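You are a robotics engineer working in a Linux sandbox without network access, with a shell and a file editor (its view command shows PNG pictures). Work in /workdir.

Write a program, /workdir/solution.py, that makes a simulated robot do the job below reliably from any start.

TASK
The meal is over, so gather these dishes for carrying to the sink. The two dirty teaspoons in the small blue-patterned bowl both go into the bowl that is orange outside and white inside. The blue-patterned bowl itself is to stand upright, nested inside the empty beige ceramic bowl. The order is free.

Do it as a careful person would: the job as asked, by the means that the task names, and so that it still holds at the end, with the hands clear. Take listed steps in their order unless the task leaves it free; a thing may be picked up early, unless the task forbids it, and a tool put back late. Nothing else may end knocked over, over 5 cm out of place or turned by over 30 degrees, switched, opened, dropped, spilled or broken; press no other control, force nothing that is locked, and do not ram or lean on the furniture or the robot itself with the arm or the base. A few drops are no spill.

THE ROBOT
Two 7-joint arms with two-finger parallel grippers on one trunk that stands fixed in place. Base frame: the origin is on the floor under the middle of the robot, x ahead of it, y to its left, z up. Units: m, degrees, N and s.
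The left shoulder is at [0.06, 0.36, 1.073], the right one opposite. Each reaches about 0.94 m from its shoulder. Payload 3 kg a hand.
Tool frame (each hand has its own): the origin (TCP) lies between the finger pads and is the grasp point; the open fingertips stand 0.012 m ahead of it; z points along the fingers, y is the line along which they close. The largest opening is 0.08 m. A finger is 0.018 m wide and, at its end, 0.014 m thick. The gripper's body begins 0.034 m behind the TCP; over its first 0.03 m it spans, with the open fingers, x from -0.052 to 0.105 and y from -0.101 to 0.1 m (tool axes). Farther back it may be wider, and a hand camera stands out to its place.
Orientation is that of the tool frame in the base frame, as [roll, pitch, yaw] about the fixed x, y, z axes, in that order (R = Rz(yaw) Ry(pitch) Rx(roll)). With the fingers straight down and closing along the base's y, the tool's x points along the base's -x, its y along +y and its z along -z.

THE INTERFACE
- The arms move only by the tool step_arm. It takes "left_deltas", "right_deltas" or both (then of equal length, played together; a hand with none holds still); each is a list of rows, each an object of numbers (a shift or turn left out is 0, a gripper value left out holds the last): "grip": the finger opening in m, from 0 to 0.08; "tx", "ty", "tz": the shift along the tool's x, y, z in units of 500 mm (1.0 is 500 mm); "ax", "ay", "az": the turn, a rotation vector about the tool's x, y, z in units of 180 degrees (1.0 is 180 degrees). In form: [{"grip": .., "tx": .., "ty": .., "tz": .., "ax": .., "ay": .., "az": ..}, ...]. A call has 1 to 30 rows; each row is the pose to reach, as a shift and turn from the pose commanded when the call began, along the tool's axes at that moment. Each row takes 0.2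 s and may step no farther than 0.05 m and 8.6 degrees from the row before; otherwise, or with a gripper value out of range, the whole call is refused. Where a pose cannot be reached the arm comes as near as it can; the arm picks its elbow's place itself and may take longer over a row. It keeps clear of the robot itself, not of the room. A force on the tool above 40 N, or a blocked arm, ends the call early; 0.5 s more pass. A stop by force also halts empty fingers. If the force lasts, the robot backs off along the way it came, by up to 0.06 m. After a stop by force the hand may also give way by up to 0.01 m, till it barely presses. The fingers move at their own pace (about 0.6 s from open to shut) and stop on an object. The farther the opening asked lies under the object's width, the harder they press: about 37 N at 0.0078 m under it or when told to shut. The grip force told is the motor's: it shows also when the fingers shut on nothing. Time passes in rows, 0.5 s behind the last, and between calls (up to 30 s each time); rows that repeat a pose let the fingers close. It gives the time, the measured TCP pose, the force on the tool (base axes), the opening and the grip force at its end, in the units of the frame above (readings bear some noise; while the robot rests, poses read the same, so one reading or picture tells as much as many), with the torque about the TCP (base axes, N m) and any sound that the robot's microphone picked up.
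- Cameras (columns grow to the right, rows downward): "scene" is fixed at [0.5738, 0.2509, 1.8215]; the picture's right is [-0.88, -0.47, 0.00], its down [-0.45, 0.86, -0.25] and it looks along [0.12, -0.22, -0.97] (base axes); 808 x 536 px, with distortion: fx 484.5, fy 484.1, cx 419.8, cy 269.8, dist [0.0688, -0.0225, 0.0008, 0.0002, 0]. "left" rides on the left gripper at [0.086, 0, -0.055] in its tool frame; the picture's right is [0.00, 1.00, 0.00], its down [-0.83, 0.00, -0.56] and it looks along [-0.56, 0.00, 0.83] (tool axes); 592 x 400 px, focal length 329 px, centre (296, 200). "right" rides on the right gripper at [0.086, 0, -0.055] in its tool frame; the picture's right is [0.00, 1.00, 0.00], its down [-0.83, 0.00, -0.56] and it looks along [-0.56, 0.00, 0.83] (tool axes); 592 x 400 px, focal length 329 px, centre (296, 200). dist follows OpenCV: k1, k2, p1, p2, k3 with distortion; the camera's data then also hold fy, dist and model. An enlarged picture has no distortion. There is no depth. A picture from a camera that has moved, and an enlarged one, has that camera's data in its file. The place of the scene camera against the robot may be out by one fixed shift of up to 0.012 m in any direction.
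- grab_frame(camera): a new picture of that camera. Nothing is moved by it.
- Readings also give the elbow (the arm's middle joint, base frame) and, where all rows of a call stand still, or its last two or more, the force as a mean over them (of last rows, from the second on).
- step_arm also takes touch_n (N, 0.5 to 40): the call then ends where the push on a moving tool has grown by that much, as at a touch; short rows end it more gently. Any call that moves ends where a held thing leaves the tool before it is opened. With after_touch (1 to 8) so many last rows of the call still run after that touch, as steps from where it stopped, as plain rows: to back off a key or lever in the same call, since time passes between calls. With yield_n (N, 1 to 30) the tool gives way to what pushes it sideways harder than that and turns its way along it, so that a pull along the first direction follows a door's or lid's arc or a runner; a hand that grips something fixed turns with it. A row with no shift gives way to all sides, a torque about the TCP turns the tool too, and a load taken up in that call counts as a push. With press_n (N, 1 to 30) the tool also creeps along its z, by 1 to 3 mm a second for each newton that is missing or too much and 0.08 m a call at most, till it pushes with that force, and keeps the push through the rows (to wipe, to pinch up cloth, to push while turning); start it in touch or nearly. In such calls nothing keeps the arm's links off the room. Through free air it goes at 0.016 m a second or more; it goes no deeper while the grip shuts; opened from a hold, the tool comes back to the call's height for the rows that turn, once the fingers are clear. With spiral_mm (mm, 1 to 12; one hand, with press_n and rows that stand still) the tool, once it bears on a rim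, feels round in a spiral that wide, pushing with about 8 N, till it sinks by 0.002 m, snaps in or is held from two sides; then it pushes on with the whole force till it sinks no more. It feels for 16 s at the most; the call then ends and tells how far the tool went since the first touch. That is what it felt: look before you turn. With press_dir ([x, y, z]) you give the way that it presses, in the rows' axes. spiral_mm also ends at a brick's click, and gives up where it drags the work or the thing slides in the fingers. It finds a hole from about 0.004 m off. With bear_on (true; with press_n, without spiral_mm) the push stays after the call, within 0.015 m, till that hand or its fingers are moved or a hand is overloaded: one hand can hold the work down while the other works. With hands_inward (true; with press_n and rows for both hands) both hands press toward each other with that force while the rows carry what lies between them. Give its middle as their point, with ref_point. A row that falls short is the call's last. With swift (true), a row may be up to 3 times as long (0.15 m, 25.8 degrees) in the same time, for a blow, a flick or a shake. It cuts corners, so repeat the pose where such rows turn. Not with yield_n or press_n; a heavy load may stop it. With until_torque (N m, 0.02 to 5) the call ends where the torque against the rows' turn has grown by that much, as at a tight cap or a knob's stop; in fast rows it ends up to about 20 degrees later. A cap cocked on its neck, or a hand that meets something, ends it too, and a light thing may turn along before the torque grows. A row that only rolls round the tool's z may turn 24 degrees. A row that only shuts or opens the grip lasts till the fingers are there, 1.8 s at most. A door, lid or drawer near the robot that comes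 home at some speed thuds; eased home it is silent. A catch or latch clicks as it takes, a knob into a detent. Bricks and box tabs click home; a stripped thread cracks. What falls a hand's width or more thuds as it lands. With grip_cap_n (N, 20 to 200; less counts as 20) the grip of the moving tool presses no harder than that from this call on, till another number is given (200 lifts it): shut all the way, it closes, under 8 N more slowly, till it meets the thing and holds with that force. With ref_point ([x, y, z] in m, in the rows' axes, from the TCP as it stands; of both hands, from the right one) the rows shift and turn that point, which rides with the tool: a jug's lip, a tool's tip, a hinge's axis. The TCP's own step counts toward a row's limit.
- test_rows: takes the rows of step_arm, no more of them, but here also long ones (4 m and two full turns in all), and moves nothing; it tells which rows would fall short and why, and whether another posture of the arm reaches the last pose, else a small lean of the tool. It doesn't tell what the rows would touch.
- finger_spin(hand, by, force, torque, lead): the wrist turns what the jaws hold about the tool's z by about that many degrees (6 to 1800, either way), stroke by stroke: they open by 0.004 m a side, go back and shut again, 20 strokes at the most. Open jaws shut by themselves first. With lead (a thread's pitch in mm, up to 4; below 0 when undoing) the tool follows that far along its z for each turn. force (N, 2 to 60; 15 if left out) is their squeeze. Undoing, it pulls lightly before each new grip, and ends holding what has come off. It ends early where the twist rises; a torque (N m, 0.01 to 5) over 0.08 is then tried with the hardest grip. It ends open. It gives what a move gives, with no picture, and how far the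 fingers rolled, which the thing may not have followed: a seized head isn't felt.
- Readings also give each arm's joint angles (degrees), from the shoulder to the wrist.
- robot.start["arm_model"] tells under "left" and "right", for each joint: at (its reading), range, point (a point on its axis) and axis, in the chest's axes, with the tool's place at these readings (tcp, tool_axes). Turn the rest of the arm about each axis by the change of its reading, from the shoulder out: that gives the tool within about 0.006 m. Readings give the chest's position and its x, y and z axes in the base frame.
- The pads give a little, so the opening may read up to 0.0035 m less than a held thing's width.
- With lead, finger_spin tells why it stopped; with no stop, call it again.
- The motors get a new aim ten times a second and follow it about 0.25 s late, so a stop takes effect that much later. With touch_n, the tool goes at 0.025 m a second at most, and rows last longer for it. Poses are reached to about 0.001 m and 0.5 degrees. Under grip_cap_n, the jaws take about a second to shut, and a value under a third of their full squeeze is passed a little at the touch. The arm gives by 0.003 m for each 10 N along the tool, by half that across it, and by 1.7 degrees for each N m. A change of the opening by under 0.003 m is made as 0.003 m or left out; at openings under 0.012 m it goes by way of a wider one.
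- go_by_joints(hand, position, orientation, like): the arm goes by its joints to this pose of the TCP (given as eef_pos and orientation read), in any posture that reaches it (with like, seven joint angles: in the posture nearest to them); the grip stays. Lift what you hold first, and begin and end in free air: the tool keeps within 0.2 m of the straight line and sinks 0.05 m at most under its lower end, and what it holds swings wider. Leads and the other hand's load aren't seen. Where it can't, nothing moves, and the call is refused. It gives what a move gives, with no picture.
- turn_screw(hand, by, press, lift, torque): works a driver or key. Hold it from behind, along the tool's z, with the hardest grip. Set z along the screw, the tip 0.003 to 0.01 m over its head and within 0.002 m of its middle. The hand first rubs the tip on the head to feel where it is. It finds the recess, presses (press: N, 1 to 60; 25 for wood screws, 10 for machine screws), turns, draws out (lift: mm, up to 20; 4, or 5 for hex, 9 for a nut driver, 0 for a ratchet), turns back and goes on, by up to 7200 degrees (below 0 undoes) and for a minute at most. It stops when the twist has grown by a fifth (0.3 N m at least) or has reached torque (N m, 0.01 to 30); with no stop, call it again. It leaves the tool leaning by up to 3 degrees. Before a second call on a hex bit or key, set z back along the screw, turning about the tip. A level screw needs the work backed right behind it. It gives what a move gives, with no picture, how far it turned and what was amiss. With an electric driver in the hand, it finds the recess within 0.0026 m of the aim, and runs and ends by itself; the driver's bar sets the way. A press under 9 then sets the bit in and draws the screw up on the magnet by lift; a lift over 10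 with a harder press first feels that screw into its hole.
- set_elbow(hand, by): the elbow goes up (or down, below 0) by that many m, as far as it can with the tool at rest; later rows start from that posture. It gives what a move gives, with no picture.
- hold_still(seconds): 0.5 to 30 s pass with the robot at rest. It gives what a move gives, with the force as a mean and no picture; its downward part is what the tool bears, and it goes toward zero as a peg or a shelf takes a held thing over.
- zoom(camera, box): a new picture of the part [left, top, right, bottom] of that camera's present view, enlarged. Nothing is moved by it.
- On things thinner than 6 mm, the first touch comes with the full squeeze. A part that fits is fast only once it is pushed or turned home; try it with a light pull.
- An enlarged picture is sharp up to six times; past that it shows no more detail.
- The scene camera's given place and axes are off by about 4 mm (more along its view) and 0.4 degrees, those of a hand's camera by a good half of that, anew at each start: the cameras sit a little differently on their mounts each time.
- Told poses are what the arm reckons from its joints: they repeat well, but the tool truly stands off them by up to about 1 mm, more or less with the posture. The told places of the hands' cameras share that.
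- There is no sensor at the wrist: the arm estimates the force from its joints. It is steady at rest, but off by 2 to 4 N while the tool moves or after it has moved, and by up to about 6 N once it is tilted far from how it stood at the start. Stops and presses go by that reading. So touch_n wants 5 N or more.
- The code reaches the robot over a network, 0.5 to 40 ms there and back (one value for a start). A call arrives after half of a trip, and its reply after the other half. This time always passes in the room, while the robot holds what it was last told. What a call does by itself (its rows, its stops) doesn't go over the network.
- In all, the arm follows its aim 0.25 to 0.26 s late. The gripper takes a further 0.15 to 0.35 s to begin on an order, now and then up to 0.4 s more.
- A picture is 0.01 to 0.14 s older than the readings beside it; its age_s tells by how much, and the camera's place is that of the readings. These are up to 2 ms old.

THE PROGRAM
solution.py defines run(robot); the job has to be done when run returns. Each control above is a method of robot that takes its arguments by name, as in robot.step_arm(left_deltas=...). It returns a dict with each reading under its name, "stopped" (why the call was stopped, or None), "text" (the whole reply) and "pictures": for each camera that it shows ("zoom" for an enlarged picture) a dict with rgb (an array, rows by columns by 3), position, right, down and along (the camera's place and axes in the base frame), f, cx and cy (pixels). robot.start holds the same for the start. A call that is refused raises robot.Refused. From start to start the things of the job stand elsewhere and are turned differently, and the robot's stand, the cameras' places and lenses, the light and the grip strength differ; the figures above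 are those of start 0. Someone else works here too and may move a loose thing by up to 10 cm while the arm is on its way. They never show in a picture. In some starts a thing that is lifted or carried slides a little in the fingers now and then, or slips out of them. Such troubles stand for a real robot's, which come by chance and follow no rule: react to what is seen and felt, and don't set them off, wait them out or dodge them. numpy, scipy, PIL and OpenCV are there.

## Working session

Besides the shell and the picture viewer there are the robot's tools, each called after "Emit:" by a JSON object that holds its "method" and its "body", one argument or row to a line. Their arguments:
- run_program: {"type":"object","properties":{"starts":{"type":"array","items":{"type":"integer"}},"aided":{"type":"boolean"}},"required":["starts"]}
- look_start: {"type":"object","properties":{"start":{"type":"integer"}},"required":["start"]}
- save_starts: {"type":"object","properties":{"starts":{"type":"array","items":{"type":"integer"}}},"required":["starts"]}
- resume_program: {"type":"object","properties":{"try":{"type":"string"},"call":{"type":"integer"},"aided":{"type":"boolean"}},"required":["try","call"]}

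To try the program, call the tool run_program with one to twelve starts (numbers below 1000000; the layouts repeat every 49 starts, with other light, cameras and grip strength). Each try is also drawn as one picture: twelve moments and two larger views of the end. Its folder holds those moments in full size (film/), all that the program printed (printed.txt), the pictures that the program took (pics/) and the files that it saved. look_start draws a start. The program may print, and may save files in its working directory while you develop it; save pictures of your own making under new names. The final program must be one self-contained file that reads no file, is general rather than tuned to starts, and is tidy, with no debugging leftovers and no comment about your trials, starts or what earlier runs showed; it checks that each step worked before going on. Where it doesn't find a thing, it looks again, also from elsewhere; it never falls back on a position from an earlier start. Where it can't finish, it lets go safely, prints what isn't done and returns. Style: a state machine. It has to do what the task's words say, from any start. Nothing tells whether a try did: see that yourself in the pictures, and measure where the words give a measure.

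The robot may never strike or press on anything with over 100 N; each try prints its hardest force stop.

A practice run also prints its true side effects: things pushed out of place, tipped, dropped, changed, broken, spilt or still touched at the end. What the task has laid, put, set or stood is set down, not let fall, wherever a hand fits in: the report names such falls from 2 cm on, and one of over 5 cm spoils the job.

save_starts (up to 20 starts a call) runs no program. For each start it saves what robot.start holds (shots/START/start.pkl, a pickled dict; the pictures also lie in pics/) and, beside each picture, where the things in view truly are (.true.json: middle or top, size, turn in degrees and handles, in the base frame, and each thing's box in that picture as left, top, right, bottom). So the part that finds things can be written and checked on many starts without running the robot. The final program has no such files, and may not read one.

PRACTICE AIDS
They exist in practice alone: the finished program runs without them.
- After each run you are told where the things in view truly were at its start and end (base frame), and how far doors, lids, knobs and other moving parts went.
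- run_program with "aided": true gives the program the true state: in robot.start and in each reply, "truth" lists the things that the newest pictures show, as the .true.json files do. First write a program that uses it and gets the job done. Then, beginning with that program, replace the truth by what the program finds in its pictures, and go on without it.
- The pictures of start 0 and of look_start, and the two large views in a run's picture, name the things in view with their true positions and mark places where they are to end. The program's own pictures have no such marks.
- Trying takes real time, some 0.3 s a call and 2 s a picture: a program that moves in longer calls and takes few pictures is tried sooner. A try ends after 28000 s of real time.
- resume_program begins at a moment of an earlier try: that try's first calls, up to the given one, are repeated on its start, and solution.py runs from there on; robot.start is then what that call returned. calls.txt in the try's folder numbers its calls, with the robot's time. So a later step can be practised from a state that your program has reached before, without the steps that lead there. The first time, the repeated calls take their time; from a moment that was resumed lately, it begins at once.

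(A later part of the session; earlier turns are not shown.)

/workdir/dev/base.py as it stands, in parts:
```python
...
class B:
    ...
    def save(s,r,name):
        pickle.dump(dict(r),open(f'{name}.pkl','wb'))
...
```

View /workdir/dev/v.png

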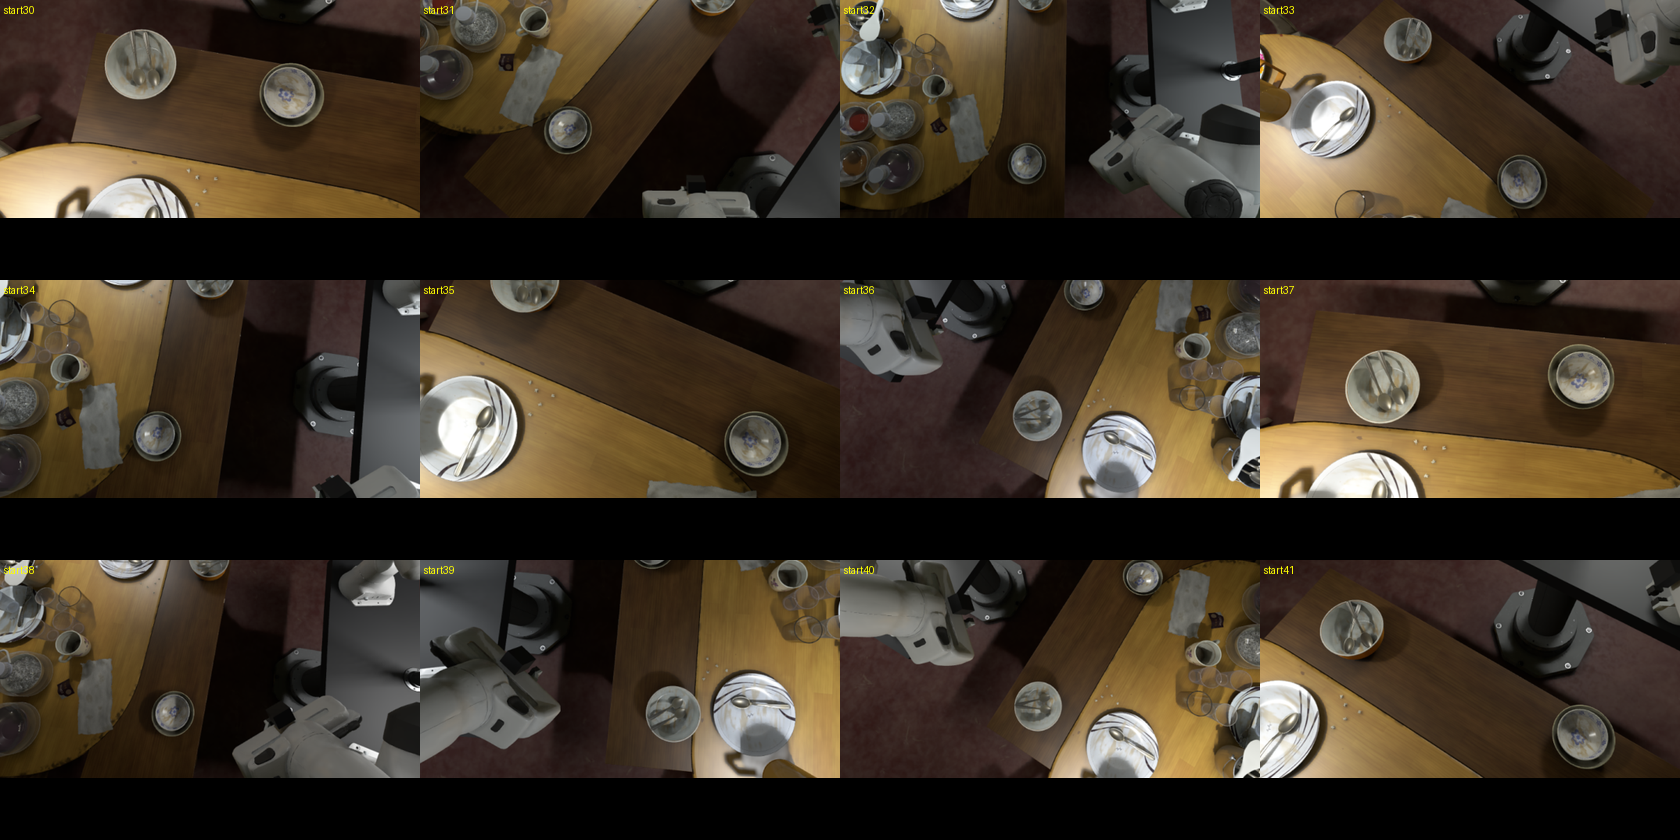

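Emit:
{"method": "run_program", "body": {
  "starts": [42,43,44,45,46,47,48]
}}

```text
start 42: the program ran to its end; ended at 179 s after 132 calls; force stops 0; side effects: none; picture: runs/029_start42/film.png
truly, at the start (base frame, m): dirty teaspoon middle [0.816, -0.042, 0.79], turned -64.0 degrees; orange bowl middle [0.656, -0.236, 0.788], turned 62.0 degrees; dirty teaspoon middle [0.785, -0.041, 0.79], turned -104.0 degrees; blue pattern bowl middle [0.8, -0.01, 0.776], turned -90.0 degrees; cream bowl middle [0.756, 0.179, 0.776], turned -49.0 degrees
truly, at the end (base frame, m): dirty teaspoon middle [0.633, -0.226, 0.792], turned -156.0 degrees; orange bowl middle [0.656, -0.236, 0.788], turned 62.0 degrees; dirty teaspoon middle [0.651, -0.253, 0.787], turned -158.0 degrees; blue pattern bowl middle [0.757, 0.18, 0.783], turned -119.0 degrees; cream bowl middle [0.755, 0.184, 0.776], turned -46.0 degrees
Done: both teaspoons are in the orange bowl and the blue bowl is nested.

start 43: the program ran to its end; ended at 181 s after 133 calls; force stops 0; side effects: none; picture: runs/029_start43/film.png
truly, at the start (base frame, m): dirty teaspoon middle [0.816, -0.092, 0.79], turned -64.0 degrees; orange bowl middle [0.723, -0.34, 0.788], turned -105.0 degrees; dirty teaspoon middle [0.785, -0.091, 0.79], turned -104.0 degrees; blue pattern bowl middle [0.8, -0.06, 0.776], turned -90.0 degrees; cream bowl middle [0.71, 0.308, 0.776], turned -115.0 degrees; rice crumb middle [0.85, -0.248, 0.753], turned 50.0 degrees
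truly, at the end (base frame, m): dirty teaspoon middle [0.716, -0.362, 0.792], turned -154.0 degrees; orange bowl middle [0.723, -0.34, 0.788], turned -105.0 degrees; dirty teaspoon middle [0.703, -0.334, 0.792], turned -151.0 degrees; blue pattern bowl middle [0.709, 0.31, 0.783], turned -123.0 degrees; cream bowl middle [0.707, 0.313, 0.776], turned -115.0 degrees
Done: both teaspoons are in the orange bowl and the blue bowl is nested.

start 44: the program ran to its end; ended at 260 s after 186 calls; force stops 0; side effects: none; picture: runs/029_start44/film.png
truly, at the start (base frame, m): dirty teaspoon middle [0.816, -0.092, 0.79], turned -64.0 degrees; orange bowl middle [0.745, -0.369, 0.788], turned 127.0 degrees; dirty teaspoon middle [0.785, -0.091, 0.79], turned -104.0 degrees; blue pattern bowl middle [0.8, -0.06, 0.776], turned -90.0 degrees; cream bowl middle [0.751, 0.337, 0.776], turned -69.0 degrees
truly, at the end (base frame, m): dirty teaspoon middle [0.725, -0.361, 0.791], turned -152.0 degrees; orange bowl middle [0.745, -0.369, 0.788], turned 127.0 degrees; dirty teaspoon middle [0.738, -0.392, 0.792], turned -154.0 degrees; blue pattern bowl middle [0.752, 0.336, 0.783], turned -110.0 degrees; cream bowl middle [0.75, 0.341, 0.776], turned -67.0 degrees
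In LAY_SPOON, the held thing slipped out of the fingers.
In GRIP_SPOON, the held thing slipped out of the fingers.
Done: both teaspoons are in the orange bowl and the blue bowl is nested.

start 45: the program ran to its end; ended at 181 s after 133 calls; force stops 0; side effects: none; picture: runs/029_start45/film.png
truly, at the start (base frame, m): dirty teaspoon middle [0.866, -0.142, 0.79], turned -64.0 degrees; orange bowl middle [0.741, -0.431, 0.788], turned -127.0 degrees; dirty teaspoon middle [0.835, -0.141, 0.79], turned -104.0 degrees; blue pattern bowl middle [0.85, -0.11, 0.776], turned -90.0 degrees; cream bowl middle [0.727, 0.273, 0.776], turned -39.0 degrees
truly, at the end (base frame, m): dirty teaspoon middle [0.718, -0.429, 0.792], turned -137.0 degrees; orange bowl middle [0.741, -0.431, 0.788], turned -127.0 degrees; dirty teaspoon middle [0.733, -0.454, 0.792], turned -156.0 degrees; blue pattern bowl middle [0.729, 0.272, 0.783], turned -124.0 degrees; cream bowl middle [0.725, 0.275, 0.776], turned -39.0 degrees
Done: both teaspoons are in the orange bowl and the blue bowl is nested.

start 46: the program ran to its end; ended at 202 s after 145 calls; force stops 0; side effects: none; picture: runs/029_start46/film.png
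truly, at the start (base frame, m): dirty teaspoon middle [0.816, -0.142, 0.79], turned -64.0 degrees; orange bowl middle [0.657, -0.508, 0.788], turned 11.0 degrees; dirty teaspoon middle [0.785, -0.141, 0.79], turned -104.0 degrees; blue pattern bowl middle [0.8, -0.11, 0.776], turned -90.0 degrees; cream bowl middle [0.692, 0.249, 0.776], turned -123.0 degrees
truly, at the end (base frame, m): dirty teaspoon middle [0.637, -0.495, 0.792], turned -165.0 degrees; orange bowl middle [0.657, -0.508, 0.788], turned 11.0 degrees; dirty teaspoon middle [0.65, -0.525, 0.789], turned -167.0 degrees; blue pattern bowl middle [0.691, 0.249, 0.783], turned -118.0 degrees; cream bowl middle [0.69, 0.253, 0.776], turned -122.0 degrees
Done: both teaspoons are in the orange bowl and the blue bowl is nested.

start 47: the program ran to its end; ended at 222 s after 158 calls; force stops 0; side effects: none; picture: runs/029_start47/film.png
truly, at the start (base frame, m): dirty teaspoon middle [0.866, -0.142, 0.79], turned -64.0 degrees; orange bowl middle [0.686, -0.365, 0.788], turned -111.0 degrees; dirty teaspoon middle [0.835, -0.141, 0.79], turned -104.0 degrees; blue pattern bowl middle [0.85, -0.11, 0.776], turned -90.0 degrees; cream bowl middle [0.727, 0.119, 0.776], turned -169.0 degrees
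truly, at the end (base frame, m): dirty teaspoon middle [0.662, -0.358, 0.792], turned -137.0 degrees; orange bowl middle [0.686, -0.365, 0.788], turned -112.0 degrees; dirty teaspoon middle [0.675, -0.384, 0.792], turned -157.0 degrees; blue pattern bowl middle [0.727, 0.119, 0.783], turned -124.0 degrees; cream bowl middle [0.725, 0.123, 0.776], turned -168.0 degrees
In GRIP_SPOON, the held thing slipped out of the fingers.
Done: both teaspoons are in the orange bowl and the blue bowl is nested.

start 48: the program ran to its end; ended at 176 s after 133 calls; force stops 0; side effects: none; picture: runs/029_start48/film.png
truly, at the start (base frame, m): dirty teaspoon middle [0.766, -0.142, 0.79], turned -64.0 degrees; orange bowl middle [0.62, -0.496, 0.788], turned -4.0 degrees; dirty teaspoon middle [0.735, -0.141, 0.79], turned -104.0 degrees; blue pattern bowl middle [0.75, -0.11, 0.776], turned -90.0 degrees; cream bowl middle [0.574, 0.317, 0.776], turned -8.0 degrees
truly, at the end (base frame, m): dirty teaspoon middle [0.6, -0.489, 0.789], turned -144.0 degrees; orange bowl middle [0.62, -0.496, 0.788], turned -4.0 degrees; dirty teaspoon middle [0.612, -0.509, 0.786], turned -171.0 degrees; blue pattern bowl middle [0.574, 0.316, 0.783], turned -119.0 degrees; cream bowl middle [0.573, 0.321, 0.776], turned -8.0 degrees
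Done: both teaspoons are in the orange bowl and the blue bowl is nested.
```

```bash
cd /workdir && cat > dev/ends.py <<'EOF'
import sys,glob
from PIL import Image,ImageDraw
ds=sorted(sum((glob.glob(f'runs/{a}_start*') for a in sys.argv[1:]),[]))
W,H=500,332; cols=4
m=Image.new('RGB',(W*cols,H*((len(ds)+cols-1)//cols)))
for i,d in enumerate(ds):
    im=Image.open(sorted(glob.glob(d+'/film/*'))[-1]).convert('RGB').resize((W,H),Image.LANCZOS)
    im=im.point(lambda v:int(255*(v/255)**0.7))
    ImageDraw.Draw(im).text((4,4),d[9:],fill=(255,255,0))
    m.paste(im,((i%cols)*W,(i//cols)*H))
m.save('dev/v.png')
EOF
python3 dev/ends.py 028
```

```text
(no output)
```

View /workdir/dev/v.png

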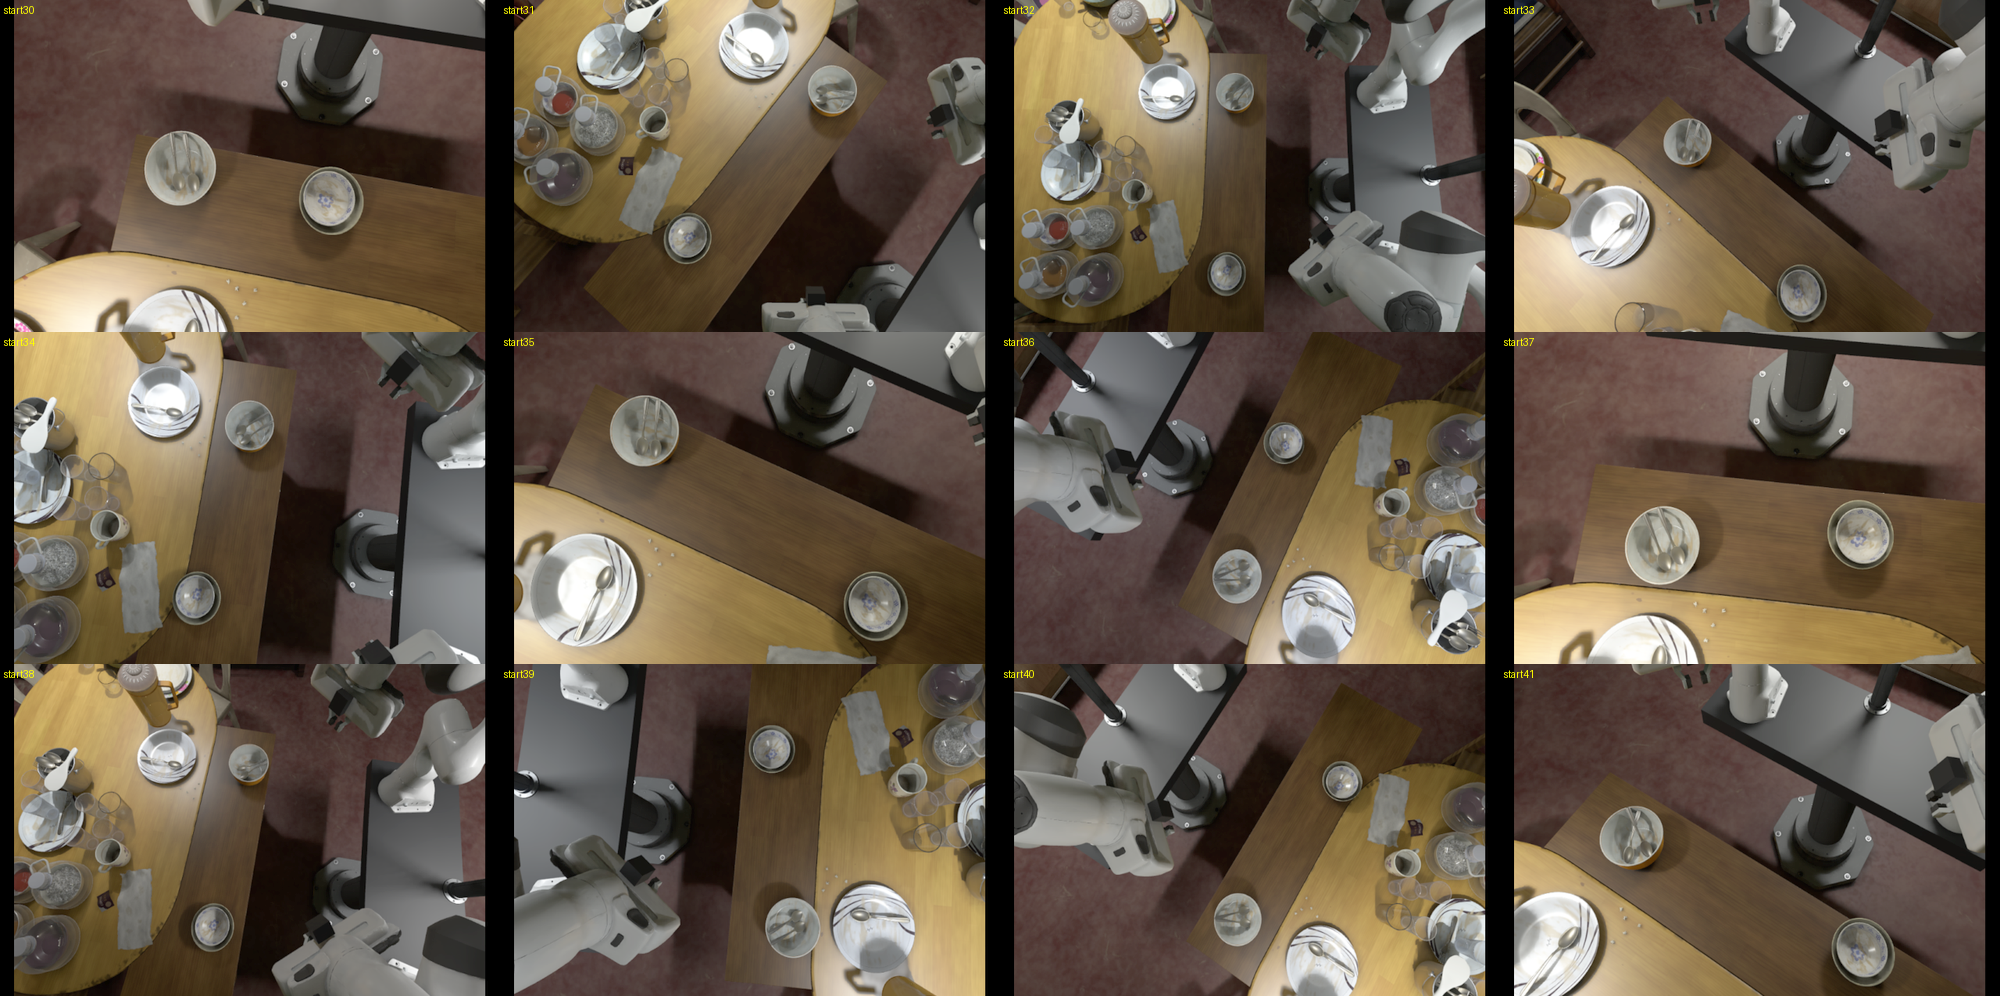

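```bash
cd /workdir && python3 dev/ends.py 029 && cmp solution.py runs/029_start48/solution.py && cmp solution.py runs/028_start30/solution.py && echo same; grep -il "touch\|stopped" runs/02[89]_*/calls.txt | wc -l; head -3 runs/029_start46/calls.txt | cut -c1-200
```

```text
same
0
1 1.6 s go_by_joints
2 4.0 s go_by_joints
3 4.1 s grab_frame
```

View /workdir/dev/v.png

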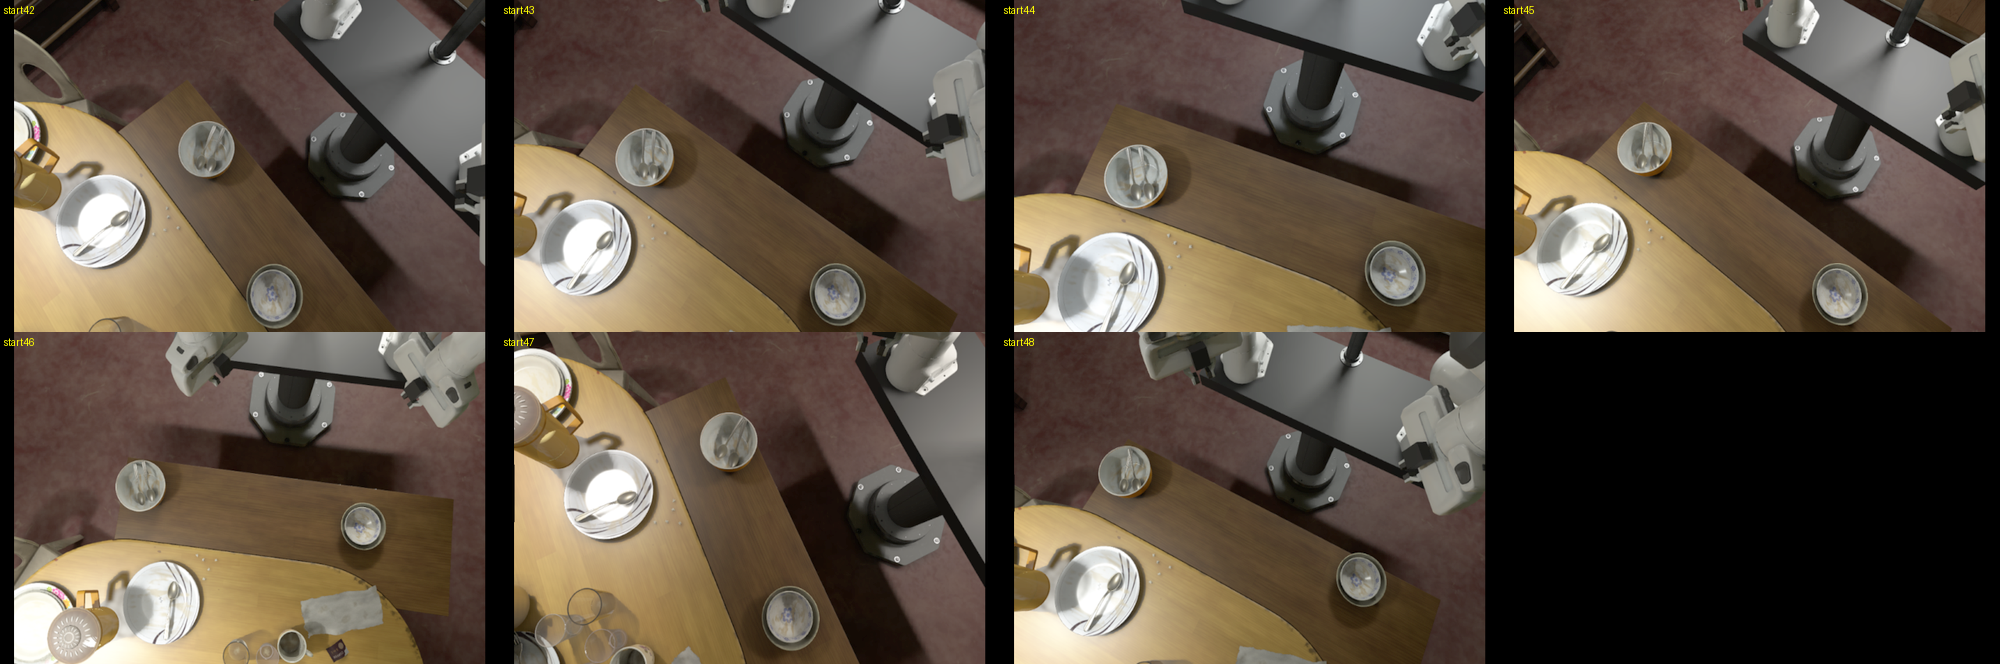

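View /workdir/runs/029_start44/film.png

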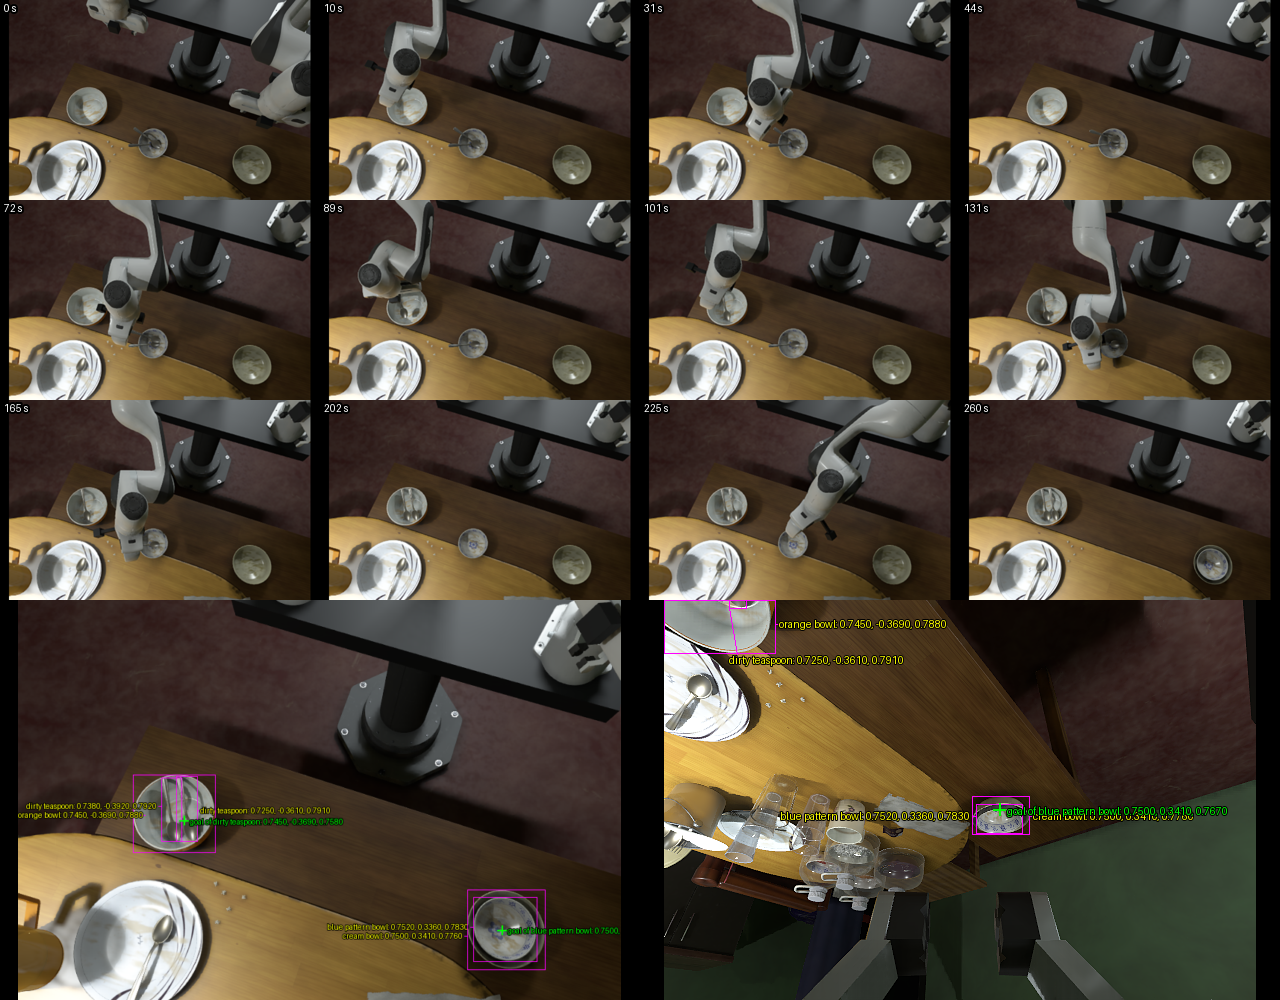

